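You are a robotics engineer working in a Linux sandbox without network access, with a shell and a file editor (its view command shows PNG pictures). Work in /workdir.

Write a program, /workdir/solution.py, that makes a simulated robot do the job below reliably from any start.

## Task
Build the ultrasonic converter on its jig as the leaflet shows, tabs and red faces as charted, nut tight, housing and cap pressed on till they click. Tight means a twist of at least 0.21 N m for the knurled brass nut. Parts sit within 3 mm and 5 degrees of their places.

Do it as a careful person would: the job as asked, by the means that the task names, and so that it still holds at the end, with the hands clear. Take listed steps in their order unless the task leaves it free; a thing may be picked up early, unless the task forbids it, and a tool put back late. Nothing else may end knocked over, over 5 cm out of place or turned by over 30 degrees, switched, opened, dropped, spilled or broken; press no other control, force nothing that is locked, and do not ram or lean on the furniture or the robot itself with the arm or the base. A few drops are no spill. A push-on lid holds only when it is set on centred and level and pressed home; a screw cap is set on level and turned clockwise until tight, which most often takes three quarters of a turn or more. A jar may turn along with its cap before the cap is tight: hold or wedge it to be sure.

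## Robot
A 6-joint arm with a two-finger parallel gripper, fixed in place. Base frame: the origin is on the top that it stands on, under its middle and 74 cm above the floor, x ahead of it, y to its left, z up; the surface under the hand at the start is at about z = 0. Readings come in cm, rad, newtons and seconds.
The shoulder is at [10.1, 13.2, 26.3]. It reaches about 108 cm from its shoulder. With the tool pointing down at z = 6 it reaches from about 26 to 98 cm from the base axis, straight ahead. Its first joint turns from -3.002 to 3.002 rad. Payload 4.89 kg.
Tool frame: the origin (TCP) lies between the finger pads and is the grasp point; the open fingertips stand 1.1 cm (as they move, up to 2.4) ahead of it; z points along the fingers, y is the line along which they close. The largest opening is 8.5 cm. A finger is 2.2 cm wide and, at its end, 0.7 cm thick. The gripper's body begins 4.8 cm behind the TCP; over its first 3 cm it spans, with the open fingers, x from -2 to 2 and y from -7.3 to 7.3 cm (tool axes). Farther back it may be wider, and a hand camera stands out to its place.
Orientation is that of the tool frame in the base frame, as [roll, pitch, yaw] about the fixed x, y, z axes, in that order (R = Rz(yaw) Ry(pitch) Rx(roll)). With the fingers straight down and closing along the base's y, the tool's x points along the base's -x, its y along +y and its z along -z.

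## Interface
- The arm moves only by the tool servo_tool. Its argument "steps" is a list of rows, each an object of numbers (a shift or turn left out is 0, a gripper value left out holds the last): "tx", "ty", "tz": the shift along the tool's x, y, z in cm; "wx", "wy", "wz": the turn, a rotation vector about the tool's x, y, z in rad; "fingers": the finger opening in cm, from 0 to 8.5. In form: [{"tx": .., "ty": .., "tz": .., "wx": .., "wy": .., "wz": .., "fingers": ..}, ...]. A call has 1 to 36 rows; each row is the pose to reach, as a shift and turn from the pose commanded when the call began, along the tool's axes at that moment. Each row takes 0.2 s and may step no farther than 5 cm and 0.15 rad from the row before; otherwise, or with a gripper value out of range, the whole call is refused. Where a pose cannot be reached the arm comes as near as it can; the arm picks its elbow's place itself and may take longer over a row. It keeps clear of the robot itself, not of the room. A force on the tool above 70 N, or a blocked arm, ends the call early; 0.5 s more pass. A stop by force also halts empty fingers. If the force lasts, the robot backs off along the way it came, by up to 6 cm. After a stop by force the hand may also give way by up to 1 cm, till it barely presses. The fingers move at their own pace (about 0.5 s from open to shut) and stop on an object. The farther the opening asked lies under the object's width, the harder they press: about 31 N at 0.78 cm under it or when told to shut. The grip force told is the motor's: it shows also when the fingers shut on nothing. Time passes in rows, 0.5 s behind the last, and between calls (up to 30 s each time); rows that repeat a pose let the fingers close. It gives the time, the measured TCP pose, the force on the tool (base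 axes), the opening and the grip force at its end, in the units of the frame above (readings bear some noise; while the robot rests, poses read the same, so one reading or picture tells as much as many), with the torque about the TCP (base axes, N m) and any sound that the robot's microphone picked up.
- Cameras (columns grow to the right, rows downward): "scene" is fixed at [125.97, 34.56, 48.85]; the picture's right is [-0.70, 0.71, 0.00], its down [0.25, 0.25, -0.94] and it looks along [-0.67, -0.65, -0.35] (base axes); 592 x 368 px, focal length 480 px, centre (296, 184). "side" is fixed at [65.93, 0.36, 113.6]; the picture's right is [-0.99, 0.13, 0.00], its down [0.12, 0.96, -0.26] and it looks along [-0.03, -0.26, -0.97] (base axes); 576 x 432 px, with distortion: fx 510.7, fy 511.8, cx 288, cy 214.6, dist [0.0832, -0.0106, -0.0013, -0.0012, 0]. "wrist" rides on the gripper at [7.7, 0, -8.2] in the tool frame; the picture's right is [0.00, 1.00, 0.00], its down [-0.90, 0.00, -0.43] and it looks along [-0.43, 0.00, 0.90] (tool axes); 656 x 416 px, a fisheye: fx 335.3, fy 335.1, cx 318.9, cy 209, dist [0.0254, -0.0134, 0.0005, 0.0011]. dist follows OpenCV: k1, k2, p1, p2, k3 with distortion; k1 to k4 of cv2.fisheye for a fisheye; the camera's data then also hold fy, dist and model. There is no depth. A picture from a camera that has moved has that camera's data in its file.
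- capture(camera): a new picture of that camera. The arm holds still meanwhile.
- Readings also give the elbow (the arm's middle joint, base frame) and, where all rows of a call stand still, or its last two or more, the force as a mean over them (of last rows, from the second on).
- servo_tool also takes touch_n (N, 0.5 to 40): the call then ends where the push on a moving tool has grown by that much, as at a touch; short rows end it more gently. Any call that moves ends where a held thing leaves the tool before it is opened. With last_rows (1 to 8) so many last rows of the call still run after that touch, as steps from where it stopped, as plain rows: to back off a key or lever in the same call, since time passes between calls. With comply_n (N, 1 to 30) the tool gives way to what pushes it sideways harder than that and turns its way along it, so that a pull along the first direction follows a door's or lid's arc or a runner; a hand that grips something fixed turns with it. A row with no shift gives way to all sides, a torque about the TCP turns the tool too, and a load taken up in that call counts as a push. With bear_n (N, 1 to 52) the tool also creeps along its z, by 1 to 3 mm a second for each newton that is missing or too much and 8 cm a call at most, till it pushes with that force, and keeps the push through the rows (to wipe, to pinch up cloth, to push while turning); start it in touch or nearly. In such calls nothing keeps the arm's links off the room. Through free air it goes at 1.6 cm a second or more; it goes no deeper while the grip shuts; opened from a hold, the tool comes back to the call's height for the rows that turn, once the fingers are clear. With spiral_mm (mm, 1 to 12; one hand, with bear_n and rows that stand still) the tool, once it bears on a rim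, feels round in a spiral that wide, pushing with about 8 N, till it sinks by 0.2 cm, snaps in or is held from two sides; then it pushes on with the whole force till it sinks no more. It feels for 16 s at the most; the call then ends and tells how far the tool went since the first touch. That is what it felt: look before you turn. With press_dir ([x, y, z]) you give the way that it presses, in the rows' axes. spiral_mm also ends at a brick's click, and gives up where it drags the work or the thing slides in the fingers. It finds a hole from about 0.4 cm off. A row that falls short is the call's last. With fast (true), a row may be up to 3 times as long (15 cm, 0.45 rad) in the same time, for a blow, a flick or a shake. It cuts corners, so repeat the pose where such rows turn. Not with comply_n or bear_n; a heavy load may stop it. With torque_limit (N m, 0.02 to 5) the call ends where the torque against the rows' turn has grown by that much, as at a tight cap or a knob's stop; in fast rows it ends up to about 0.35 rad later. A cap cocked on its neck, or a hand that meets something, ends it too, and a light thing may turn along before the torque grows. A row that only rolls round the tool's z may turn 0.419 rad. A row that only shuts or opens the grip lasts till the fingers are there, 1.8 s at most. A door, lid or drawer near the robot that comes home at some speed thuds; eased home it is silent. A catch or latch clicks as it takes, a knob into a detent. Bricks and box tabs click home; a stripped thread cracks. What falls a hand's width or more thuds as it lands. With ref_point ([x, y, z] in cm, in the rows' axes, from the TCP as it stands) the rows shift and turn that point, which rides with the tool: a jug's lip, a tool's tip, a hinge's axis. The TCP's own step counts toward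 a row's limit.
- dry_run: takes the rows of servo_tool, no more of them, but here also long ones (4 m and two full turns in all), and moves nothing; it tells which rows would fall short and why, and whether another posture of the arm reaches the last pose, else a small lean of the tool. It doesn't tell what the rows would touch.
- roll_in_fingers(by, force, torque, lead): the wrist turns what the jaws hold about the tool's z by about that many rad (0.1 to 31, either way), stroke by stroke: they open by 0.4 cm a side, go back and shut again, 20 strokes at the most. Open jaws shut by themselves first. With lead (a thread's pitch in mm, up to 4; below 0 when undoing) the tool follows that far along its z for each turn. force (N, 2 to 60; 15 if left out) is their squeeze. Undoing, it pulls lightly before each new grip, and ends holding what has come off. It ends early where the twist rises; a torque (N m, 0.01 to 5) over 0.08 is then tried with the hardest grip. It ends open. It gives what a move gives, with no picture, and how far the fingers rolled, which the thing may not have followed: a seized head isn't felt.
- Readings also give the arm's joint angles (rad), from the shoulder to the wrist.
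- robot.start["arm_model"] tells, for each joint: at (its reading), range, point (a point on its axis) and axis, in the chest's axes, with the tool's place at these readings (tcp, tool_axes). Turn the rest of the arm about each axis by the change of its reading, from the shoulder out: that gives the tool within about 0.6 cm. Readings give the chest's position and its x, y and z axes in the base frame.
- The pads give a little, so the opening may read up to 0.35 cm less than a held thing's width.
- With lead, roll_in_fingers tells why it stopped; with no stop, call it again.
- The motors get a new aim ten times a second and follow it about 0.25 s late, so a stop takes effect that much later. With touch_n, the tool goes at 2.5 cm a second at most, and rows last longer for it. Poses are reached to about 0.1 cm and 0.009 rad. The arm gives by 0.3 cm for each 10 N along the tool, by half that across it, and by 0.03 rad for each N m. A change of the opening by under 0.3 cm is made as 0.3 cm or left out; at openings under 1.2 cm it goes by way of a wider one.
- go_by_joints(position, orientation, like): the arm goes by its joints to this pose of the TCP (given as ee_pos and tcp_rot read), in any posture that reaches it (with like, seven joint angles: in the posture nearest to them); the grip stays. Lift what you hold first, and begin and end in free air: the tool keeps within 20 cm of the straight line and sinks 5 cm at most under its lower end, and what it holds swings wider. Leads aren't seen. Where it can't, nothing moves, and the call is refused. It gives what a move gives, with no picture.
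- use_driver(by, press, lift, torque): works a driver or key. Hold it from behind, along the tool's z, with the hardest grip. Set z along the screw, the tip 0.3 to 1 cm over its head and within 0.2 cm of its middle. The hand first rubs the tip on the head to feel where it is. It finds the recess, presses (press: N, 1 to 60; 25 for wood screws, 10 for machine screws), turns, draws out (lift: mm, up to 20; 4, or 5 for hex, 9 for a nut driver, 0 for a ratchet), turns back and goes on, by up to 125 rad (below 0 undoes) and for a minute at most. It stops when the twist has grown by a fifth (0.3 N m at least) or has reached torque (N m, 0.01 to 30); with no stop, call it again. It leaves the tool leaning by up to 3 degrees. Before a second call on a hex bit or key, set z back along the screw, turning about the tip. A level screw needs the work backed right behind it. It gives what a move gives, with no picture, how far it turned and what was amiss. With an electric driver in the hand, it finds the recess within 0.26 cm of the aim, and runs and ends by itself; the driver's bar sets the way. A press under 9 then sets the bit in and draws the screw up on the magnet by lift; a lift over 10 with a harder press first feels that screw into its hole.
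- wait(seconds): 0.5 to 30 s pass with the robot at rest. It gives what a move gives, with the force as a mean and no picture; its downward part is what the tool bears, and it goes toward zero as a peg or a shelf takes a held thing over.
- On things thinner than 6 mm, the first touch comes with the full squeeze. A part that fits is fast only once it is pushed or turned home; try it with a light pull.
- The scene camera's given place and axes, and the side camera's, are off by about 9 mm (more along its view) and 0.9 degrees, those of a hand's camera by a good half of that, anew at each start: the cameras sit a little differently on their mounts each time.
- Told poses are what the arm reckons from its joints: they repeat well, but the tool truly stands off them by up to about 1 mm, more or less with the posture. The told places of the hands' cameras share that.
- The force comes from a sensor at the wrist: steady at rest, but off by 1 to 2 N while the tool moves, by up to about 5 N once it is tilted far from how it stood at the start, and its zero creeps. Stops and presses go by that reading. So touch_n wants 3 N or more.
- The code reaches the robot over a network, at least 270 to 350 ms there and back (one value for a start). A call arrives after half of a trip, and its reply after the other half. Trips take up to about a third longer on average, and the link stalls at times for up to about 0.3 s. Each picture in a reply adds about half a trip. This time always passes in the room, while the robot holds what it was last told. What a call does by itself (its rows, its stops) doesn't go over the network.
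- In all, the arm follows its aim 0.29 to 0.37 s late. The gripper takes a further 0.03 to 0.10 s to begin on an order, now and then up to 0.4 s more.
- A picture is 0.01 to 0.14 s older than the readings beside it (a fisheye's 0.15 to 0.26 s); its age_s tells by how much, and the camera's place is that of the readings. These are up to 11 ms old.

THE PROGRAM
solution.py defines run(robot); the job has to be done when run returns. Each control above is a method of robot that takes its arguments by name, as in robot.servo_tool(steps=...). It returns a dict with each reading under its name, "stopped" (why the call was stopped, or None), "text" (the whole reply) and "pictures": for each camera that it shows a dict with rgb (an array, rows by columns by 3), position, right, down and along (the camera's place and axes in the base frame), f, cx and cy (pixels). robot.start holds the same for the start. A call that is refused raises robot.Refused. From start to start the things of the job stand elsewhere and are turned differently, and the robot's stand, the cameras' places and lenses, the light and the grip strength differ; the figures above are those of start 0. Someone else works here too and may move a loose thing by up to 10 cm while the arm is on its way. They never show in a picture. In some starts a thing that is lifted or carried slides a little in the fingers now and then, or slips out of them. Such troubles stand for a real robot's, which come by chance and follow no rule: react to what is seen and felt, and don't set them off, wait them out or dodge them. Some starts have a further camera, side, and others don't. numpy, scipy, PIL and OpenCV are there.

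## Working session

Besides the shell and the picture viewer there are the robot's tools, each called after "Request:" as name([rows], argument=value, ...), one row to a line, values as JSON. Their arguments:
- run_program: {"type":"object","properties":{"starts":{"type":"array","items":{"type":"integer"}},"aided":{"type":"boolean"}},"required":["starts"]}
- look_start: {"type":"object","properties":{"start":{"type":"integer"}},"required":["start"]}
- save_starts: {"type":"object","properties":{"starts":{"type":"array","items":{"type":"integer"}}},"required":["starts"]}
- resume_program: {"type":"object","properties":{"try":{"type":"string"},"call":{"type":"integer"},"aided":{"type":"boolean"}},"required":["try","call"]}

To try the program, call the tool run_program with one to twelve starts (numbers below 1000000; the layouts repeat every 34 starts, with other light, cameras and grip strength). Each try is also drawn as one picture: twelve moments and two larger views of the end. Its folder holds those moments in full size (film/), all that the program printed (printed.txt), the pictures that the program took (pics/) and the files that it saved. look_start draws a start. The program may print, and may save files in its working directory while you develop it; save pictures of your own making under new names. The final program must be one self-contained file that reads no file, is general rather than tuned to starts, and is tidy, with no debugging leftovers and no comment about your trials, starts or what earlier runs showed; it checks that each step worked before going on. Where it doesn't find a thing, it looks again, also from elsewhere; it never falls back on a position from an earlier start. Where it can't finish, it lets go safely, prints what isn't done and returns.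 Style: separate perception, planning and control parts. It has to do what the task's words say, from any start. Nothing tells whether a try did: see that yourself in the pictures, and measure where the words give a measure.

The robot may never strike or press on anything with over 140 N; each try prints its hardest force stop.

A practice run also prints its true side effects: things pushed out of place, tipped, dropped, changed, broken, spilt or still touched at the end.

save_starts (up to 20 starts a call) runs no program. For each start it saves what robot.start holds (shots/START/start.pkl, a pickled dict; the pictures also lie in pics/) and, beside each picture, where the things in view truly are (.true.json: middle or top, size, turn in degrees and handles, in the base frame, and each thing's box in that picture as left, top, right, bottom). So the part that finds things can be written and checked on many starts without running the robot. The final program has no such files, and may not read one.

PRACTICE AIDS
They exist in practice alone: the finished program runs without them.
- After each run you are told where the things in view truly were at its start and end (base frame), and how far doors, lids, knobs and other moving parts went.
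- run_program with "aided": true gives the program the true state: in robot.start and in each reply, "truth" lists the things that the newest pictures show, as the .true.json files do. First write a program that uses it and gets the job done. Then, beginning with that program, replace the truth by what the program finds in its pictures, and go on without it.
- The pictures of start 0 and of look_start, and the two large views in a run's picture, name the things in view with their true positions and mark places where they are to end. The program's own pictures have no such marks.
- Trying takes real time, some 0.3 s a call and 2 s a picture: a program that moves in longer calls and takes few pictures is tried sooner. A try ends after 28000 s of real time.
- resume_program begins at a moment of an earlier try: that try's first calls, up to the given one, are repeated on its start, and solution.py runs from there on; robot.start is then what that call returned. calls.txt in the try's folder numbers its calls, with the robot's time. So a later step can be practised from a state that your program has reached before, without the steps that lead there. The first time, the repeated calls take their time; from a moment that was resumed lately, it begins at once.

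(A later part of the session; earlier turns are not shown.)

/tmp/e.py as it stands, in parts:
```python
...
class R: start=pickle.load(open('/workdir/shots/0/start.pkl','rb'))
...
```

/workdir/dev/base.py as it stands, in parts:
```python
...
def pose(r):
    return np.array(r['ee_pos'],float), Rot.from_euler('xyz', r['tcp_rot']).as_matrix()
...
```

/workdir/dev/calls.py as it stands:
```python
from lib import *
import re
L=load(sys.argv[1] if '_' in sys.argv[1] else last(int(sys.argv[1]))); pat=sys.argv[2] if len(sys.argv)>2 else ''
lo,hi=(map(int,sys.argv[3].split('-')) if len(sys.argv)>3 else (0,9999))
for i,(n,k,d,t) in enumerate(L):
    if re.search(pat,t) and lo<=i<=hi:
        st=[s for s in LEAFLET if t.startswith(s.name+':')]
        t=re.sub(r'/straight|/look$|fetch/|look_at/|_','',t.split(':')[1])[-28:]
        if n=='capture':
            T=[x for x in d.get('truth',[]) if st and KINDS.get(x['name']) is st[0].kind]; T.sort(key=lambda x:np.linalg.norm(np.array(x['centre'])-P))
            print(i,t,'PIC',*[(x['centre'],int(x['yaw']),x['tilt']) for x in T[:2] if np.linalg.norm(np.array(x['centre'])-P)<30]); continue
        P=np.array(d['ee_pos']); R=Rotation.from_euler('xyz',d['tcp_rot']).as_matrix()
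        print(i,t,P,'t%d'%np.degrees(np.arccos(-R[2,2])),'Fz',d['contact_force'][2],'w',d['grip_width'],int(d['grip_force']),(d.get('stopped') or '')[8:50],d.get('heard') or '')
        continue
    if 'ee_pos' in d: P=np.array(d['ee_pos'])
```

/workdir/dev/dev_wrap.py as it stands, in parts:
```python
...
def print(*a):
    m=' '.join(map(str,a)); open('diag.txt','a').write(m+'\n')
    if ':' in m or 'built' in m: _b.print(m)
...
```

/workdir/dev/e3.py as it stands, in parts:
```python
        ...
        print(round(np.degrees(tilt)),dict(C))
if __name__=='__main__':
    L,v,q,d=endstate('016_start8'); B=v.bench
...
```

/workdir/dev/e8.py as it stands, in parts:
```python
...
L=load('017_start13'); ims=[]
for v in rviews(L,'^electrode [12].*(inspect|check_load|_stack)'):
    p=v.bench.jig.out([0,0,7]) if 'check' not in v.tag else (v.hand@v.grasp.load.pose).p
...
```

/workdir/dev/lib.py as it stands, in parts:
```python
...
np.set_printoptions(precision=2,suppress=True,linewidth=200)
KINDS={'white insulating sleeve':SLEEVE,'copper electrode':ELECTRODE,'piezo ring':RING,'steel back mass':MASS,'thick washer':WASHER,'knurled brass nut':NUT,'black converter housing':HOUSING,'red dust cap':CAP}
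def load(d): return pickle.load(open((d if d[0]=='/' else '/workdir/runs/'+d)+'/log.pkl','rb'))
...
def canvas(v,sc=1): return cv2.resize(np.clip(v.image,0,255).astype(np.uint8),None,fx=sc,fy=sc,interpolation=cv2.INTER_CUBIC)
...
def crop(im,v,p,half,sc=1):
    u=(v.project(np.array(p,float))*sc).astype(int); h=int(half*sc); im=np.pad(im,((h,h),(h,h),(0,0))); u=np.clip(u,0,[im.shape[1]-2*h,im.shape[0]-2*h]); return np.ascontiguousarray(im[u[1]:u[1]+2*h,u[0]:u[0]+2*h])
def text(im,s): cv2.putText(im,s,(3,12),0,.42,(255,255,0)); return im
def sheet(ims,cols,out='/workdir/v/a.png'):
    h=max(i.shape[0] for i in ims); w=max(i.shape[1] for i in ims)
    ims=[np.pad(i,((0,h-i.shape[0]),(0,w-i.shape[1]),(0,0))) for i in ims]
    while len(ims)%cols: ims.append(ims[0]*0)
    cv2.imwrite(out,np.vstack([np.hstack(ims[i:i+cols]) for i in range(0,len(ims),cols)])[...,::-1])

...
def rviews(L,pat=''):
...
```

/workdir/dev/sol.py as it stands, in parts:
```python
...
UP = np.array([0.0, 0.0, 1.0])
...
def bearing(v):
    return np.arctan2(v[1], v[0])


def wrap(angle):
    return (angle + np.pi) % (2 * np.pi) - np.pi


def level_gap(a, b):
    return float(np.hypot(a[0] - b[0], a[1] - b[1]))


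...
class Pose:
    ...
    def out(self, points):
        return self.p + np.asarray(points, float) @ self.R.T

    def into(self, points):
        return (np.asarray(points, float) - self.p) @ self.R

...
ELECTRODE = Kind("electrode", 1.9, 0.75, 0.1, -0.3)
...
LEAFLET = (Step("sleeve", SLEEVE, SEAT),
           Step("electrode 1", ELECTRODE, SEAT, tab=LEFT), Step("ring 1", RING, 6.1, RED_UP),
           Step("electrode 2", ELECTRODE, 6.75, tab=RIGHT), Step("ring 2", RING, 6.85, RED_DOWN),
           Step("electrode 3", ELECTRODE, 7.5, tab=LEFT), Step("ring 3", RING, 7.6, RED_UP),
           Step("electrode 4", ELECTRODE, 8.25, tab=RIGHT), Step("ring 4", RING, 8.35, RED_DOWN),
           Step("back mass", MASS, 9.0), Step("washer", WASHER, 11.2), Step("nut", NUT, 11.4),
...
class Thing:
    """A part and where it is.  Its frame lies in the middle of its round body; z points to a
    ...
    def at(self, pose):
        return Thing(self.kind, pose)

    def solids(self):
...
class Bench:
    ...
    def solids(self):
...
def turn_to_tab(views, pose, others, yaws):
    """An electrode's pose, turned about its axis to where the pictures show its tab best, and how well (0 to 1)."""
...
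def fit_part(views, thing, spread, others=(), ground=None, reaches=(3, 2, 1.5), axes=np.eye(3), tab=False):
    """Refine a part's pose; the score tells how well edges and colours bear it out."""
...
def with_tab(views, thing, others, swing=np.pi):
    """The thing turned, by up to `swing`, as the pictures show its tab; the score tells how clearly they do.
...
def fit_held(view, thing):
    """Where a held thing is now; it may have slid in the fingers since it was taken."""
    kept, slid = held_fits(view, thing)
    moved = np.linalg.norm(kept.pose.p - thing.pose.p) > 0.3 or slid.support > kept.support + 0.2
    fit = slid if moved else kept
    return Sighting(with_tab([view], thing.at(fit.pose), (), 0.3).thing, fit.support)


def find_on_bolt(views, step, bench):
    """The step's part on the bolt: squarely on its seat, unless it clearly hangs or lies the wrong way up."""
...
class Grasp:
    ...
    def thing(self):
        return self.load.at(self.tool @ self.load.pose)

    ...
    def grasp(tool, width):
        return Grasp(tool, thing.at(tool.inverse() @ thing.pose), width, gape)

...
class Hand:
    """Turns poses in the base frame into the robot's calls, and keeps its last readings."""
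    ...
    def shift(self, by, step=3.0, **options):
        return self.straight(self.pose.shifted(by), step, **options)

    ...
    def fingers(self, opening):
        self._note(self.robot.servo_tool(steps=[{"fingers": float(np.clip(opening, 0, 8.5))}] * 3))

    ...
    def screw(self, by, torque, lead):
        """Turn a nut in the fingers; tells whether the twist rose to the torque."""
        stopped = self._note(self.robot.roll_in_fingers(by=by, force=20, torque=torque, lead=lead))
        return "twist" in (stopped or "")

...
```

View /workdir/v/a.png

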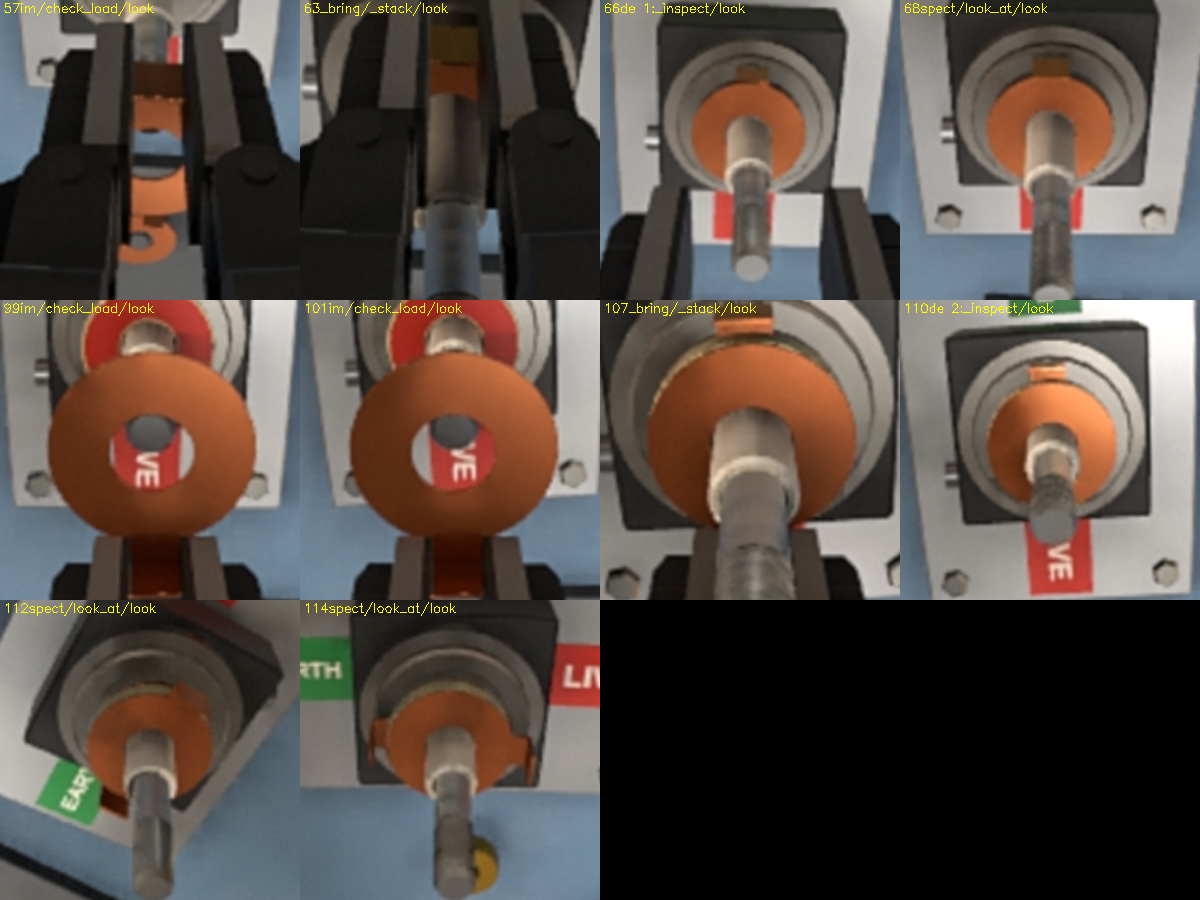

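```bash
cd /workdir/dev; cat > e9.py <<'EOF'
from lib import *
from multiprocessing import Pool
def one(run):
    L=load(run); R=[];H=[]
    for v in rviews(L,'^electrode'):
        T=[x for x in v.truth if x['name']=='copper electrode']
        st=[s for s in LEAFLET if v.tag.startswith(s.name+':')][0]
        if ('inspect' in v.tag or 'is_home' in v.tag):
            seat=v.bench.jig@st.seat
            T=[x for x in T if abs(x['centre'][2]-0.57-st.foot)<0.15 and level_gap(x['centre'],seat.p)<0.5]
            if not T: continue
            others=replace(v.bench,loose=[]).solids()
            b=fit_part([v],Thing(ELECTRODE,seat),(0.1,0.1,0.04,0.005,0.005,1e-3),others)
            s=with_tab([v],b.thing,others); e=v.pose.p-seat.p
            R.append((abs(np.degrees(wrap(bearing(e)-seat.yaw))),np.degrees(np.arctan2(np.hypot(*e[:2]),e[2])),np.degrees(wrap(s.thing.pose.yaw-np.radians(T[0]['yaw']))),s.score))
        elif 'aim/check_load' in v.tag and v.grasp.width<2 and T:
            h=v.grasp.load.at(v.hand@v.grasp.load.pose); f=fit_held(v,h).thing
            x=min(T,key=lambda x:np.linalg.norm(np.array(x['centre'])-h.pose.p-0.55*UP)); ty=np.radians(x['yaw'])
            c=v.hand.into(f.pose.p); tip=v.hand.out([0,0,c[2]])
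            H.append((np.sign(c[0]),np.degrees(wrap(f.pose.yaw-ty)),np.degrees(wrap(bearing(tip-f.pose.p)-ty)),np.degrees(wrap(h.pose.yaw-ty))))
    return R,H
if __name__=='__main__':
    res=Pool(2).map(one,sys.argv[1:]); R=np.array([r for a,b in res for r in a]); H=np.array([h for a,b in res for h in b])
    for lo,hi in ((0,15),(15,45),(45,110),(110,165),(165,181)):
        for a,b in ((0,22),(22,60)):
            r=R[(R[:,0]>=lo)&(R[:,0]<hi)&(R[:,1]>=a)&(R[:,1]<b)]
            if len(r): g=abs(r[:,2])<5; print('az',lo,hi,'el',a,b,'n',len(r),'bad',(~g).sum(),'rms %.2f'%np.sqrt(np.mean(r[g,2]**2)) if g.any() else '', 'score good %.2f'%r[g,3].mean() if g.any() else '','bad',r[~g,3][:5])
    for s in (1,-1): h=H[H[:,0]==s]; print(s,len(h),np.sqrt((h[:,1:]**2).mean(0)),abs(h[:,1:]).max(0))
EOF
python e9.py $(cd ../runs; ls -d 016* 017*)
```

```text
az 0 15 el 0 22 n 47 bad 1 rms 0.78 score good 0.84 bad [0.76]
az 0 15 el 22 60 n 52 bad 4 rms 0.48 score good 0.87 bad [0.75 0.82 0.7  0.81]
az 15 45 el 0 22 n 28 bad 1 rms 0.96 score good 0.84 bad [0.69]
az 15 45 el 22 60 n 38 bad 2 rms 1.01 score good 0.80 bad [0.82 0.64]
az 45 110 el 0 22 n 11 bad 1 rms 0.74 score good 0.91 bad [0.82]
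az 45 110 el 22 60 n 17 bad 1 rms 0.86 score good 0.88 bad [0.85]
az 110 165 el 0 22 n 10 bad 0 rms 0.99 score good 0.81 bad []
az 110 165 el 22 60 n 4 bad 0 rms 0.62 score good 0.91 bad []
az 165 181 el 0 22 n 33 bad 28 rms 0.59 score good 0.55 bad [0.49 0.42 0.44 0.46 0.4 ]
az 165 181 el 22 60 n 4 bad 4   bad [0.69 0.43 0.7  0.37]
1 49 [1.42 2.02 1.84] [3.84 3.61 4.26]
-1 24 [1.88 1.94 1.83] [4.53 3.28 3.44]
```

```bash
cd /workdir/dev; sed -i 's/R.append((abs(np.degrees(wrap(bearing(e)-seat.yaw))),np.degrees(np.arctan2(np.hypot(\*e\[:2\]),e\[2\])),np.degrees(wrap(s.thing.pose.yaw-np.radians(T\[0\]\["yaw"\]))),s.score))//' e9.py; python - <<'EOF'
s=open('/workdir/dev/e9.py').read()
s=s.replace("        elif 'aim/check_load'","            if abs(R[-1][2])>5 and R[-1][0]<165: print(run,v.index,st.name,np.array(R[-1]),len(T))\n        elif 'aim/check_load'")
open('/workdir/dev/e9.py','w').write(s)
EOF
python e9.py $(cd ../runs; ls -d 016* 017*) | grep start; cat > e8.py <<'EOF'
from lib import *
L=load('017_start13'); ims=[]
V=rviews(L,'^electrode 2.*inspect'); st=LEAFLET[3]; B=V[0].bench; seat=B.jig@st.seat; others=replace(B,loose=[]).solids()
for vs in ([V[0]],[V[1]],V[:2]):
    print([ '%d:%.2f'%(a,turn_to_tab(vs,seat,others,np.radians([a]))[1]) for a in (-60,-36,-20,-4,-2,0,2,20,30,36,45,60,90,180)])
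    print(np.degrees(wrap(find_on_bolt(vs,st,B).thing.pose.yaw-seat.yaw)))
EOF
python e8.py
```

```text
016_start2 200 electrode 4 [ 11.33  23.93 -34.34   0.75] 1
016_start3 162 electrode 1 [ 92.85  14.5  -14.37   0.82] 1
016_start7 229 electrode 4 [  0.58  22.21 -26.6    0.82] 1
016_start8 200 electrode 4 [13.49 23.88 25.3   0.7 ] 1
017_start17 131 electrode 2 [29.31 31.62 39.48  0.64] 1
016_start4 343 electrode 4 [ 31.14  14.34 -27.53   0.69] 1
016_start5 236 electrode 3 [  0.33  21.17 -19.48   0.76] 1
017_start14 219 electrode 4 [28.02 32.51 57.41  0.82] 1
017_start23 221 electrode 3 [ 95.18  31.7  -15.72   0.85] 1
017_start23 239 electrode 3 [ 5.45 28.74 24.51  0.81] 1
['-60:0.14', '-36:0.21', '-20:0.12', '-4:0.00', '-2:0.00', '0:0.00', '2:0.00', '20:0.17', '30:0.22', '36:0.27', '45:0.25', '60:0.14', '90:0.30', '180:0.18']
-117.23458720198418
['-60:0.22', '-36:0.28', '-20:0.36', '-4:0.57', '-2:0.70', '0:0.74', '2:0.60', '20:0.57', '30:0.53', '36:0.58', '45:0.53', '60:0.39', '90:0.08', '180:0.02']
-0.9661697388816375
['-60:0.20', '-36:0.27', '-20:0.30', '-4:0.43', '-2:0.53', '0:0.56', '2:0.45', '20:0.47', '30:0.45', '36:0.50', '45:0.46', '60:0.33', '90:0.24', '180:0.14']
36.01244246634156
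```

```bash
cd /workdir/dev; cat > e10.py <<'EOF'
from lib import *
for run in sys.argv[1:]:
    L=load(run); hist={}
    V=rviews(L,'inspect|is_home')
    for v in V:
        J=v.bench.jig
        for x in v.truth:
            if x['name']=='copper electrode' and level_gap(x['centre'],J.p)<0.6:
                k=int(round((x['centre'][2]-6.6)/0.75)); e=int(round(np.degrees(wrap(2*(np.radians(x['yaw'])-J.yaw))/2)))
                h=hist.setdefault(k,[])
                if not h or h[-1][1]!=e: h.append((v.tag.split(':')[0].replace('electrode ','e').replace('ring ','r')[:4],e))
    print(run[4:],'%.1f'%np.degrees(J.yaw),' | '.join(' '.join('%s:%d'%p for p in hist[k]) for k in sorted(hist)))
EOF
python e10.py $(cd ../runs; ls -d 017*)
```

```text
start13 -90.2 e1:-1 | e2:-2 | e3:1 | e4:-1 r4:-2
start14 -90.2 e1:0 | e2:-2 | e3:2 | e4:-1 nut:-2
start15 -179.8 e1:-1 | e2:0 nut:-1 | e3:0 nut:-2 | e4:-1 nut:-4
start17 -89.5 e1:-1 | e2:0 | e3:-1 r3:0 | e4:0
start18 -179.9 e1:1 | e2:1 | e3:1 | e4:-1
start20 -90.1 e1:1 | e2:-1 | e3:2 | e4:1
start22 -134.9 e1:2 | e2:2 | e3:-2 | e4:-1 nut:-2
start23 -90.1 e1:-3 e1:-2 | e2:2 | e3:-10 e3:-3 | e4:2
start24 -90.1 e1:-2 | e2:-2
start26 179.8 e1:1 | e2:-2 | e3:1
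start30 179.8 e1:-2 | e2:1 | e3:-1 r3:-2 e4:-1 | e4:0
start33 -90.1 e1:-1 | e2:1 | e3:-4 e3:-2 | e4:0
```

```bash
cd /workdir/dev; cat > e11.py <<'EOF'
from lib import *
for run in sys.argv[1:]:
    L=load(run); V=rviews(L,'^(washer|nut|housing):')
    J=V[0].bench.jig if V else None
    def stack(vs):
        o={}
        for v in vs:
            for x in v.truth:
                if level_gap(x['centre'],J.p)<0.6 and 5<x['centre'][2]<11.6 and 'housing' not in x['name']: o[(x['name'][:5],round(x['centre'][2]/0.35))]=x['yaw']
        return o
    rolls=[(i,d) for i,(n,k,d,t) in enumerate(L) if n=='roll_in_fingers']
    if not rolls: continue
    a=stack([v for v in V if v.index<rolls[0][0]]); b=stack([v for v in V if v.index>rolls[-1][0] and v.tag.startswith('nut')])
    print(run,' '.join('%s%d'%(k[0][0],(b[k]-a[k]+180)%360-180) for k in sorted(a,key=lambda k:-k[1]) if k in b),'| rolled',[round(d['fingers rolled'],1) for i,d in rolls],'z',[round(d['ee_pos'][2],2) for i,d in rolls])
EOF
python e11.py $(cd ../runs; ls -d 015* 016* 017*); python - <<'EOF'
import sys; sys.path.insert(0,'/workdir/dev')
from lib import *
L=load('017_start15')
d=[d for n,k,d,t in L if n=='roll_in_fingers'][-1]; print(d['text'][-420:])
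print([j['range'] for j in L[0][2]['arm_model']['joints']] if 'joints' in L[0][2]['arm_model'] else L[0][2]['arm_model'].keys())
EOF
python calls.py 30 '^nut' | cut -c1-150 | head -24
```

```text
015_start0 t0 s0 p0 c0 c0 p0 w0 c0 p0 c0 p0 | rolled [12.6, 12.6, 12.6, 0.0] z [14.69, 14.41, 14.1, 14.09]
016_start1 t0 s-1 c0 p-1 p-1 c0 w0 c0 p0 c0 p0 | rolled [12.6, 12.6, 12.6, 0.2] z [14.52, 14.1, 13.74, 13.88]
016_start10 t0 s0 p0 c0 p0 c0 w0 c0 p0 c0 p0 | rolled [12.6, 12.6, 11.9] z [14.66, 14.36, 14.0]
016_start11 t-1 s-1 c-1 p-1 c0 p0 w0 c0 p0 c0 p0 | rolled [12.6, 12.6, 12.6, 0.2] z [14.8, 14.38, 14.05, 14.05]
016_start12 t-1 s0 c-1 p-1 p-1 c0 w0 c0 p0 c0 p0 | rolled [12.6, 12.6, 12.6, 0.3] z [14.66, 14.4, 14.09, 14.05]
016_start2 t-1 s0 p-1 c0 p0 c0 w0 c0 p0 c0 p0 | rolled [12.6, 12.6, 12.6, 0.1] z [14.69, 14.36, 14.02, 14.01]
016_start4 t-1 s-1 p-1 c-1 c-1 p0 w0 c0 p0 c0 p0 | rolled [12.6, 12.6, 12.6, 0.5] z [14.62, 14.32, 14.04, 14.07]
016_start6 t-1 s-1 c0 p-1 c0 p0 w0 p0 c0 c0 p0 | rolled [12.6, 12.6, 12.6, 0.0] z [14.66, 14.32, 13.96, 13.97]
016_start7 t0 s-1 p0 c-1 c0 p-1 w0 c0 p0 c0 p0 | rolled [12.6, 12.6, 12.6, 0.0] z [14.7, 14.38, 14.09, 14.09]
017_start13 t-1 s0 c0 p0 c0 p0 w0 p0 c0 c0 p0 | rolled [12.6, 12.6, 12.6, 0.1] z [14.64, 14.26, 13.93, 13.93]
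017_start14 t-1 s0 c-1 p0 p0 c0 w0 p0 c0 c0 p0 | rolled [12.6, 12.6, 12.6, 0.2] z [14.55, 14.2, 13.9, 13.89]
017_start15 t-3 s-3 c-3 p-3 c-2 p-2 w0 c-1 p-1 c0 p-1 | rolled [12.6, 12.6, 12.6, 0.8] z [14.62, 14.32, 13.96, 13.95]
017_start17 t0 s-1 c0 p-1 c0 p0 w0 c0 p0 c0 p0 | rolled [12.6, 12.6, 12.6, 0.2] z [14.75, 14.43, 14.11, 14.22]
017_start18 t-3 s0 c0 p0 c0 p0 w0 c0 p0 c0 p0 | rolled [4.5] z [15.07]
017_start20 t-1 s-1 c0 p-1 p0 c0 w1 p0 c0 c0 p0 | rolled [12.6, 12.6, 12.6, 0.5] z [14.6, 14.34, 13.95, 13.98]
017_start22 t-2 s-2 c-1 p-1 c0 p-1 w0 c0 p0 c0 p0 | rolled [12.6, 12.6, 12.6, 0.5] z [14.73, 14.41, 14.16, 14.15]
017_start23 t-1 s-1 c0 p0 c0 p0 w0 c0 p0 c0 p0 | rolled [12.6, 12.6, 12.6, 0.1] z [14.63, 14.31, 13.99, 14.02]
017_start30 t-1 s-1 c0 p0 c0 p0 w0 c0 p0 c0 p0 | rolled [12.6, 12.6, 12.6, 0.2] z [14.49, 14.23, 13.94, 13.99]
017_start33 t-1 s-1 c0 p0 p-1 c0 w0 p0 c0 c0 p0 | rolled [12.6, 12.6, 12.0] z [14.58, 14.33, 14.13]
131]
contact_force: [-0.6, 1.3, 0.3]
mean force: [-0.59, 1.23, 0.18]
wrist_torque: [-0.18, -0.11, 0.02]
grip_width: 4.25
grip_force: 0.1
joint angles: [-0.801, 0.339, 0.0, 2.032, 2.358, 1.58, -0.791]
elbow: [16.3, -9.59, 66.41]
chest position: [0.01, 0.0, 26.31]
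chest axes: [[1.0, 0.0, 0.0], [0.0, 1.0, 0.0], [0.0, 0.0, 1.0]]
fingers rolled: 0.803
strokes: 2
stopped: the twist at the wrist rose to the torque asked for
dict_keys(['at', 'range', 'point', 'axis', 'slides', 'tcp', 'tool_axes'])
259 bring/travel [ 93.81 -29.72   9.39] t9 Fz -0.2 w 4.28 0  
260 bring/isthere PIC ([94.9, -28.8, 0.6], 124, 0)
261 bring/take/reachin [ 94.5  -29.15   5.16] t10 Fz -0.3 w 4.28 0  
262 bring/take/reachin [ 94.83 -28.85   2.58] t9 Fz 0.1 w 4.28 0  
263 bring/take/fingers [ 94.83 -28.86   2.59] t9 Fz 0.1 w 2.72 18  
264 bring/take PIC ([94.9, -28.7, 0.6], 124, 0)
265 bring/take [ 94.06 -29.52   9.49] t10 Fz -1.7 w 2.72 18  
266 bring/park/travel [63.34 -6.62  5.65] t10 Fz 0.0 w 2.72 18  
267 bring/park/checkload PIC ([63.2, -6.6, 3.7], -121, 0)
268 bring/park [63.19 -6.64  3.42] t8 Fz -0.1 w 2.72 19  
269 bring/park/lower/shift [63.19 -6.65  2.58] t8 Fz 0.7 w 2.72 18 in row 14: the force on the tool changed b 
270 bring/park/lower/shift [63.2  -6.65  2.68] t8 Fz -0.3 w 2.72 18  
271 ing/park/lower/letgo/fingers [63.2  -6.65  2.67] t8 Fz 0.2 w 4.28 0  
272 bring/park/lower [64.2  -7.04  9.6 ] t8 Fz -0.1 w 4.28 0  
273 bring/travel [63.08 -6.44  9.69] t0 Fz -0.4 w 4.28 0  
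274 bring/isthere PIC ([63.1, -6.6, 0.6], -123, 0)
275 bring/take/reachin [63.11 -6.56  5.06] t0 Fz -0.1 w 4.24 0  
276 bring/take/reachin [63.12 -6.5   2.61] t0 Fz 0.0 w 4.24 0  
277 bring/take/fingers [63.12 -6.5   2.61] t0 Fz -0.1 w 2.72 18  
278 bring/take PIC ([63.1, -6.5, 0.6], -123, 0)
279 bring/take [63.18 -6.48  9.62] t0 Fz -1.2 w 2.72 18  
280 bring/aim/travel [ 51.03 -27.51  18.11] t0 Fz -0.4 w 2.72 18  
281 bring/aim [ 51.01 -27.4   16.55] t0 Fz -0.2 w 2.72 19  
282 bring/aim/checkload PIC ([51.1, -27.4, 14.2], -105, 2)
```

```bash
cd /workdir/dev; python calls.py 18 '^nut' | cut -c1-150 | tail -n +22; grep -A2 "^nut" ../runs/017_start18/diag.txt | head; echo; python calls.py 30 '^nut' 283-400| cut -c1-120 | awk 'NR<14 || /PIC/ || /tighten/ || NR>108'
```

```text
290 rch/takestock/examine/travel [ 56.96 -34.64  13.79] t11 Fz 0.2 w 8.53 0  
291 rch/takestock/examine/travel [ 56.71 -34.85  13.89] t13 Fz 0.8 w 8.53 0  
292 earch/takestock/examine/look PIC ([55.5, -34.6, 1.4], -149, 90)
293 rch/takestock/examine/travel [ 55.45 -35.24  13.52] t8 Fz -0.3 w 8.53 0  
294 rch/takestock/examine/travel [ 54.93 -35.52  13.85] t14 Fz -0.4 w 8.53 0  
295 earch/takestock/examine/look PIC ([55.5, -34.6, 1.4], -149, 90)
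296 bring/travel [ 58.38 -39.09   8.84] t29 Fz 0.6 w 4.28 0  
297 bring/isthere PIC ([55.5, -34.6, 1.4], -149, 90)
298 bring/take/reachin [ 57.19 -37.13   4.93] t30 Fz 0.6 w 4.28 0  
299 bring/take/reachin [ 56.53 -36.02   2.77] t30 Fz 0.7 w 4.28 0  
300 bring/take/fingers [ 56.53 -36.01   2.78] t29 Fz 0.8 w 2.67 18  
301 bring/take PIC ([55.5, -34.5, 1.4], -147, 90)
302 bring/take [ 58.01 -38.45   8.99] t30 Fz -0.2 w 2.67 18  
303 bring/park/travel [ 64.64 -10.18   5.65] t29 Fz 0.7 w 2.67 18  
304 bring/park/checkload PIC ([62.9, -9.6, 4.2], -110, 90)
305 bring/park [ 64.73 -10.06   3.57] t29 Fz 0.5 w 2.67 18  
306 bring/park/lower/shift [ 64.69 -10.08   2.77] t29 Fz 2.0 w 2.67 18 in row 13: the force on the tool changed b 
307 bring/park/lower/shift [ 64.7  -10.06   2.86] t29 Fz 0.9 w 2.67 18  
308 ing/park/lower/letgo/fingers [ 64.7  -10.06   2.86] t29 Fz 1.4 w 4.35 0  
309 bring/park/lower [ 67.92 -11.24   8.98] t29 Fz 0.0 w 4.35 0  
310 bring/travel [58.14 -7.78  8.77] t30 Fz -1.9 w 4.35 0  
311 bring/isthere PIC ([63.0, -9.5, 1.4], -110, 90)
312 bring/take/reachin [60.15 -8.48  4.92] t29 Fz -2.3 w 4.35 0  
313 bring/take/reachin [61.48 -8.97  2.71] t30 Fz -2.3 w 4.35 0  
314 bring/take/fingers [61.47 -8.98  2.71] t30 Fz -2.0 w 2.73 18  
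315 bring/take PIC ([63.0, -9.6, 1.4], -110, 90)
316 bring/take [58.74 -8.01  9.02] t29 Fz -3.0 w 2.73 18  
317 bring/park/travel [ 64.33 -10.01   5.27] t59 Fz 0.3 w 2.73 18  
318 bring/park/checkload PIC ([63.0, -9.6, 3.7], 176, 180)
319 bring/park [64.29 -9.94  3.04] t59 Fz 0.2 w 2.73 19  
320 bring/park/lower/shift [64.31 -9.9   2.22] t59 Fz 1.6 w 2.73 19 in row 14: the force on the tool changed b 
321 bring/park/lower/shift [64.27 -9.89  2.32] t59 Fz 0.8 w 2.73 18  
322 ing/park/lower/letgo/fingers [64.28 -9.89  2.3 ] t60 Fz 1.5 w 4.25 0  
323 bring/park/lower [ 69.99 -11.98   5.78] t60 Fz 1.0 w 4.25 0  
324 bring/travel [63.04 -9.51  9.63] t0 Fz 0.2 w 4.25 0  
325 bring/isthere PIC ([63.0, -9.5, 0.6], 176, 180)
326 bring/take/reachin [63.08 -9.53  5.09] t0 Fz -0.1 w 4.25 0  
327 bring/take/reachin [63.08 -9.57  2.59] t0 Fz -0.3 w 4.25 0  
328 bring/take/fingers [63.07 -9.57  2.6 ] t0 Fz -0.1 w 2.8 18  
329 bring/take PIC ([62.9, -9.6, 0.6], 175, 180)
330 bring/take [63.06 -9.56  9.63] t0 Fz -1.4 w 2.8 19  
331 bring/aim/travel [ 51.09 -27.56  18.08] t0 Fz -0.2 w 2.75 18  
332 bring/aim [ 51.08 -27.54  16.61] t0 Fz 0.2 w 2.75 18  
333 bring/aim/checkload PIC ([50.9, -27.6, 14.6], -158, 179)
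334 bring/screwon/threadon [ 51.1  -27.52  15.83] t1 Fz -0.1 w 2.75 18  
335 ng/screwon/threadon/feeldown [ 51.07 -27.46  15.1 ] t1 Fz -0.3 w 2.75 18  
336 ng/screwon/threadon/feeldown [ 51.09 -27.46  15.  ] t1 Fz -0.4 w 2.75 18  
337 bring/screwon/letgo/fingers [ 51.09 -27.46  15.  ] t1 Fz -0.1 w 4.28 0  
338 bring/screwon/tighten/screw [ 51.05 -27.41  15.07] t0 Fz -0.8 w 1.73 0 t at the wrist rose to the torque asked fo 
339 inspect/shift [ 51.04 -27.41  17.5 ] t0 Fz -0.5 w 1.73 0  
340 inspect PIC ([51.1, -27.5, 12.0], -160, 180)
341 inspect/travel [ 50.28 -28.33  23.96] t17 Fz -0.2 w 8.47 0  
342 inspect/look PIC ([51.1, -27.5, 12.0], -160, 180)
nut: it slipped out of the fingers
nut 0.00 [-0.17  0.02  1.17] [26.27 -1.8 ]
nut 0.00 [0.07 0.01 1.87] [26.03 -2.82]
nut 0.00 [-0.01  0.04  1.81] [32.51  0.14]
nut 0.66 [-0.04  0.07  0.01] [ 0.15 -0.  ]
housing: it slipped out of the fingers
housing 0.57 [-0.04 -0.02 -0.04] [0.5 0. ]

283 bring/screwon/threadon [ 51.14 -27.57  15.99] t1 Fz 0.1 w 2.72 19 in row 3: the force on the tool changed by 
284 ng/screwon/threadon/feeldown [ 51.14 -27.58  15.99] t1 Fz 0.3 w 2.72 18 in row 3: the force on the tool changed by 
285 ewon/threadon/feeldown/shift [ 51.13 -27.59  16.28] t1 Fz -0.8 w 2.72 18  
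286 ng/screwon/threadon/feeldown [ 51.22 -27.54  16.27] t1 Fz -0.9 w 2.72 18  
287 ng/screwon/threadon/feeldown [ 51.22 -27.54  15.99] t1 Fz 0.1 w 2.72 18 in row 7: the force on the tool changed by 
288 ewon/threadon/feeldown/shift [ 51.21 -27.54  16.27] t1 Fz -1.3 w 2.72 18  
289 ng/screwon/threadon/feeldown [ 50.97 -27.58  16.25] t1 Fz -0.9 w 2.72 18  
290 ng/screwon/threadon/feeldown [ 50.98 -27.59  15.88] t1 Fz -0.4 w 2.72 18 in row 9: the force on the tool changed by 
291 ewon/threadon/feeldown/shift [ 50.97 -27.58  16.18] t1 Fz -1.1 w 2.72 19  
292 ng/screwon/threadon/feeldown [ 51.17 -27.47  16.25] t1 Fz -0.9 w 2.72 18  
293 ng/screwon/threadon/feeldown [ 51.19 -27.5   16.  ] t1 Fz 0.4 w 2.72 18 in row 6: the force on the tool changed by 
294 ewon/threadon/feeldown/shift [ 51.17 -27.49  16.26] t1 Fz -1.0 w 2.72 18  
295 ng/screwon/threadon/feeldown [ 51.14 -27.6   16.26] t1 Fz -1.0 w 2.72 19  
322 bring/checkload PIC ([51.3, -27.6, 14.3], -105, 2)
325 bring/aim/checkload PIC ([51.2, -27.4, 14.3], -105, 0)
365 bring/checkload PIC ([51.4, -27.6, 14.4], -105, 1)
367 ring/putaside/park/checkload PIC ([63.4, -6.6, 3.4], -125, 1)
374 bring/isthere PIC ([63.3, -6.6, 0.6], -125, 0)
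378 bring/take PIC ([63.3, -6.5, 0.6], -125, 0)
382 bring/aim/checkload PIC ([51.0, -27.4, 14.5], -105, 0)
387 bring/screwon/tighten/screw [ 51.   -27.55  14.49] t1 Fz -0.4 w 4.12 0  
388 bring/screwon/tighten [ 51.   -27.51  14.51] t1 Fz -0.5 w 4.12 0  
389 bring/screwon/tighten/screw [ 51.05 -27.6   14.23] t1 Fz -0.4 w 4.12 0  
390 bring/screwon/tighten [ 50.9  -27.54  14.21] t0 Fz 0.0 w 4.12 0  
391 bring/screwon/tighten/screw [ 51.06 -27.58  13.94] t1 Fz -0.3 w 4.12 0  
392 bring/screwon/tighten [ 51.02 -27.54  14.03] t0 Fz -0.2 w 4.12 0  
393 bring/screwon/tighten/screw [ 51.   -27.53  13.99] t1 Fz -0.3 w 4.12 0 t at the wrist rose to the torque asked fo 
394 inspect/shift [ 50.99 -27.53  17.52] t1 Fz -0.6 w 4.12 0  
395 inspect PIC ([51.0, -27.5, 12.0], -127, 0)
396 inspect/travel [ 49.94 -27.    23.83] t17 Fz -1.3 w 8.52 0  
397 inspect/look PIC ([51.0, -27.5, 12.0], -127, 0)
```

```bash
cd /workdir/dev; cat > e8.py <<'EOF'
from lib import *
ims=[]
for run,idx in (('017_start18',(270,274,297,301,304,315,318,325,329,333,340)),('017_start30',(274,278,282,395))):
    L=load(run)
    for v in rviews(L,'^nut'):
        T=[x for x in v.truth if 'nut' in x['name']]
        if v.index in idx and T:
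            d=np.linalg.norm(v.pose.p-T[0]['centre']); h=int(2.0/d*335)
            ims.append(text(cv2.resize(crop(canvas(v,4),v,T[0]['centre'],h,4),(250,250),interpolation=cv2.INTER_AREA),'%d tilt %d'%(v.index,T[0]['tilt'])))
sheet(ims,5)
EOF
python e8.py
```

```text
(no output)
```

View /workdir/v/a.png

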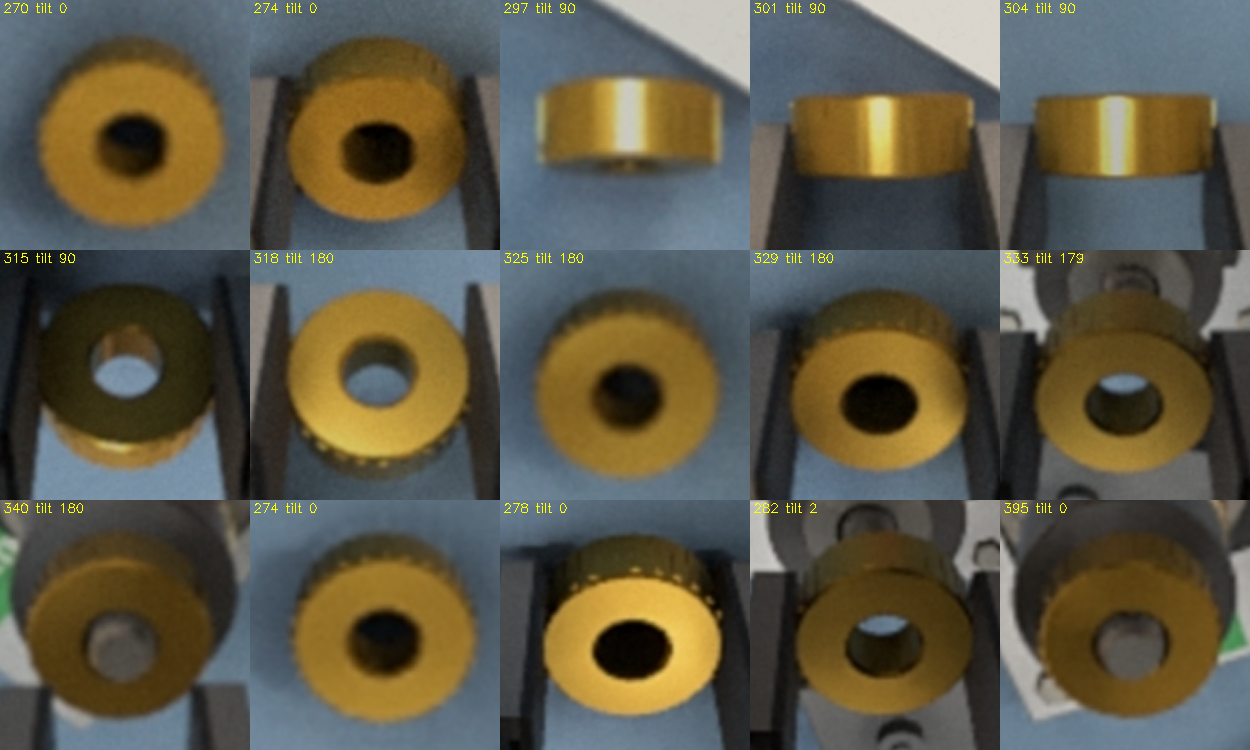

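```bash
cd /workdir/dev; python calls.py 13 '^nut.*(thread|let_go)' | cut -c1-130; sed -n '336,338p' ../runs/017_start18/calls.txt | cut -c1-150; cat > x1.py <<'EOF'

def run(robot):
    np.set_printoptions(precision=2,suppress=True)
    h=Hand(robot)
    def st(t): print(t,h.pose.p,h.reply['contact_force'],h.opening,(h.reply.get('stopped') or '')[:60],h.reply.get('heard'),h.reply.get('fingers rolled'))
    st('start')
    h.shift(-1.3*UP,0.07,touch_n=5); st('down')
    h.shift(0.5*UP,0.07,touch_n=5); st('up')
    h.shift(-1.0*UP,0.07,touch_n=5); st('down')
    h.fingers(4.3); st('open')
    h.screw(4*np.pi,0.3,1.5); st('screw')
EOF
cat sol.py x1.py > ../solution.py
```

```text
277 bring/screwon/threadon [ 27.63 -44.03  15.86] t1 Fz -1.3 w 2.75 15  
278 ng/screwon/threadon/feeldown [ 27.59 -44.04  15.1 ] t1 Fz -0.9 w 2.75 15  
279 ng/screwon/threadon/feeldown [ 27.58 -44.05  15.01] t1 Fz 0.0 w 2.72 15  
280 bring/screwon/letgo/fingers [ 27.5  -44.06  15.  ] t1 Fz -0.4 w 4.28 0  
336 768.2 s servo_tool
337 770.0 s servo_tool
338 821.4 s roll_in_fingers
```

Request:
resume_program(try="017_start18", call=336)

```text
start 18: the program ran to its end; ended at 823 s after 5 calls; force stops 0; side effects: none; picture: runs/018_start18/film.png
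truly, at the start (base frame, cm): white insulating sleeve middle [66.4, -29.6, 3.5], turned 172.0 degrees; copper electrode middle [34.7, -14.2, 2.6], turned 1.0 degrees; piezo ring middle [79.2, -25.4, 2.3], turned 172.0 degrees; copper electrode middle [35.5, -20.1, 2.6], turned -155.0 degrees; piezo ring middle [78.3, -31.3, 2.3], turned 172.0 degrees; copper electrode middle [25.3, -16.1, 2.6], turned 28.0 degrees; piezo ring middle [72.4, -30.5, 2.3], turned 172.0 degrees; copper electrode middle [26.1, -22.1, 2.6], turned -175.0 degrees; piezo ring middle [73.2, -24.5, 2.3], turned 172.0 degrees; steel back mass middle [88.4, -33.7, 1.1], turned -104.0 degrees; thick washer middle [67.3, -23.7, 2.1], turned 172.0 degrees; knurled brass nut middle [66.9, -39.2, 0.6], turned -124.0 degrees; black converter housing middle [12.1, -32.6, 2.9], turned -38.0 degrees; red dust cap middle [17.2, -14.4, 0.8], turned 86.0 degrees; stack chart middle [26.6, -55.9, 13.3], turned -169.0 degrees
truly, at the end (base frame, cm): white insulating sleeve middle [51.0, -27.5, 7.5], turned -149.0 degrees; copper electrode middle [51.2, -27.4, 8.1], turned 0.0 degrees; piezo ring middle [50.9, -27.5, 6.4], turned -128.0 degrees; copper electrode middle [50.8, -27.5, 8.8], turned 178.0 degrees; piezo ring middle [50.9, -27.4, 8.7], turned -158.0 degrees; copper electrode middle [50.7, -27.5, 7.3], turned -179.0 degrees; piezo ring middle [50.9, -27.5, 7.9], turned -158.0 degrees; copper electrode middle [51.3, -27.5, 6.6], turned 1.0 degrees; piezo ring middle [50.9, -27.4, 7.2], turned -144.0 degrees; steel back mass middle [51.0, -27.5, 10.1], turned -78.0 degrees; thick washer middle [51.0, -27.5, 11.3], turned 109.0 degrees; knurled brass nut middle [51.0, -27.5, 12.0], turned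 -161.0 degrees; black converter housing middle [12.1, -32.6, 2.9], turned -38.0 degrees; red dust cap middle [17.2, -14.4, 0.8], turned 86.0 degrees; ring board middle [72.8, -27.5, 1.2], turned 172.0 degrees; electrode board middle [30.4, -18.1, 1.2], turned -167.0 degrees
start [ 51.08 -27.47  14.98] [0.3, 0.2, -0.4] 2.75  None None
down [ 51.08 -27.44  14.02] [0.4, -0.8, 0.8] 2.75 stopped in row 18: the force on the tool changed by as much  None None
up [ 51.08 -27.45  14.46] [2.8, 1.1, -1.7] 2.75  None None
down [ 51.08 -27.49  14.02] [0.2, -0.1, -0.3] 2.75 stopped in row 12: the force on the tool changed by as much  None None
open [ 51.08 -27.48  14.02] [0.4, -0.1, -0.7] 4.28  None None
screw [ 51.   -27.44  14.07] [0.2, 0.2, -0.5] 4.15  None 12.566
```

Request:
resume_program(try="017_start13", call=279)

```text
start 13: the program ran to its end; ended at 683 s after 5 calls; force stops 0; side effects: none; picture: runs/019_start13/film.png
truly, at the start (base frame, cm): white insulating sleeve middle [31.0, -29.7, 3.5], turned -95.0 degrees; copper electrode middle [27.2, -60.9, 2.6], turned 73.0 degrees; piezo ring middle [26.1, -17.2, 2.3], turned -95.0 degrees; copper electrode middle [33.1, -61.9, 2.6], turned -83.0 degrees; piezo ring middle [32.0, -17.7, 2.3], turned -95.0 degrees; copper electrode middle [26.2, -70.4, 2.6], turned 100.0 degrees; piezo ring middle [31.5, -23.7, 2.3], turned -95.0 degrees; copper electrode middle [32.2, -71.4, 2.6], turned -103.0 degrees; piezo ring middle [25.5, -23.1, 2.3], turned -95.0 degrees; steel back mass middle [8.3, -43.4, 1.1], turned 10.0 degrees; thick washer middle [25.0, -29.1, 2.1], turned -95.0 degrees; knurled brass nut middle [17.4, -45.1, 0.6], turned 110.0 degrees; black converter housing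 middle [11.2, -55.8, 2.9], turned 114.0 degrees; red dust cap middle [42.1, -67.4, 0.8], turned 141.0 degrees; electrode board middle [29.7, -66.2, 1.2], turned -95.0 degrees
truly, at the end (base frame, cm): white insulating sleeve middle [27.5, -43.9, 7.5], turned -120.0 degrees; copper electrode middle [27.5, -43.7, 8.1], turned 91.0 degrees; piezo ring middle [27.5, -43.9, 7.9], turned -141.0 degrees; copper electrode middle [27.4, -44.2, 8.8], turned -92.0 degrees; piezo ring middle [27.5, -43.9, 7.2], turned -141.0 degrees; copper electrode middle [27.5, -43.7, 6.6], turned 89.0 degrees; piezo ring middle [27.5, -43.9, 6.4], turned -141.0 degrees; copper electrode middle [27.5, -44.2, 7.3], turned -92.0 degrees; piezo ring middle [27.4, -43.9, 8.7], turned -113.0 degrees; steel back mass middle [27.5, -44.0, 10.1], turned -66.0 degrees; thick washer middle [27.5, -44.0, 11.3], turned -113.0 degrees; knurled brass nut middle [27.5, -44.0, 12.6], turned 105.0 degrees; black converter housing middle [11.2, -55.8, 2.9], turned 114.0 degrees; red dust cap middle [42.1, -67.4, 0.8], turned 141.0 degrees; ring board middle [28.5, -23.4, 1.2], turned -95.0 degrees; electrode board middle [29.7, -66.2, 1.2], turned -95.0 degrees
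start [ 27.61 -44.03  15.02] [0.8, -0.3, 0.0] 2.72  None None
down [ 27.61 -44.04  15.01] [0.3, -0.6, 0.1] 2.72 stopped in row 4: the force on the tool changed by as much a None None
up [ 27.61 -44.04  15.01] [0.4, -0.3, -0.3] 2.72 stopped in row 5: the force on the tool changed by as much a None None
down [ 27.61 -44.04  15.02] [0.5, -0.6, -0.1] 2.72 stopped in row 5: the force on the tool changed by as much a None None
open [ 27.61 -44.04  15.01] [0.0, -0.8, -0.3] 4.35  None None
screw [ 27.61 -44.08  14.65] [0.4, -0.3, -0.6] 4.15  None 12.566
```

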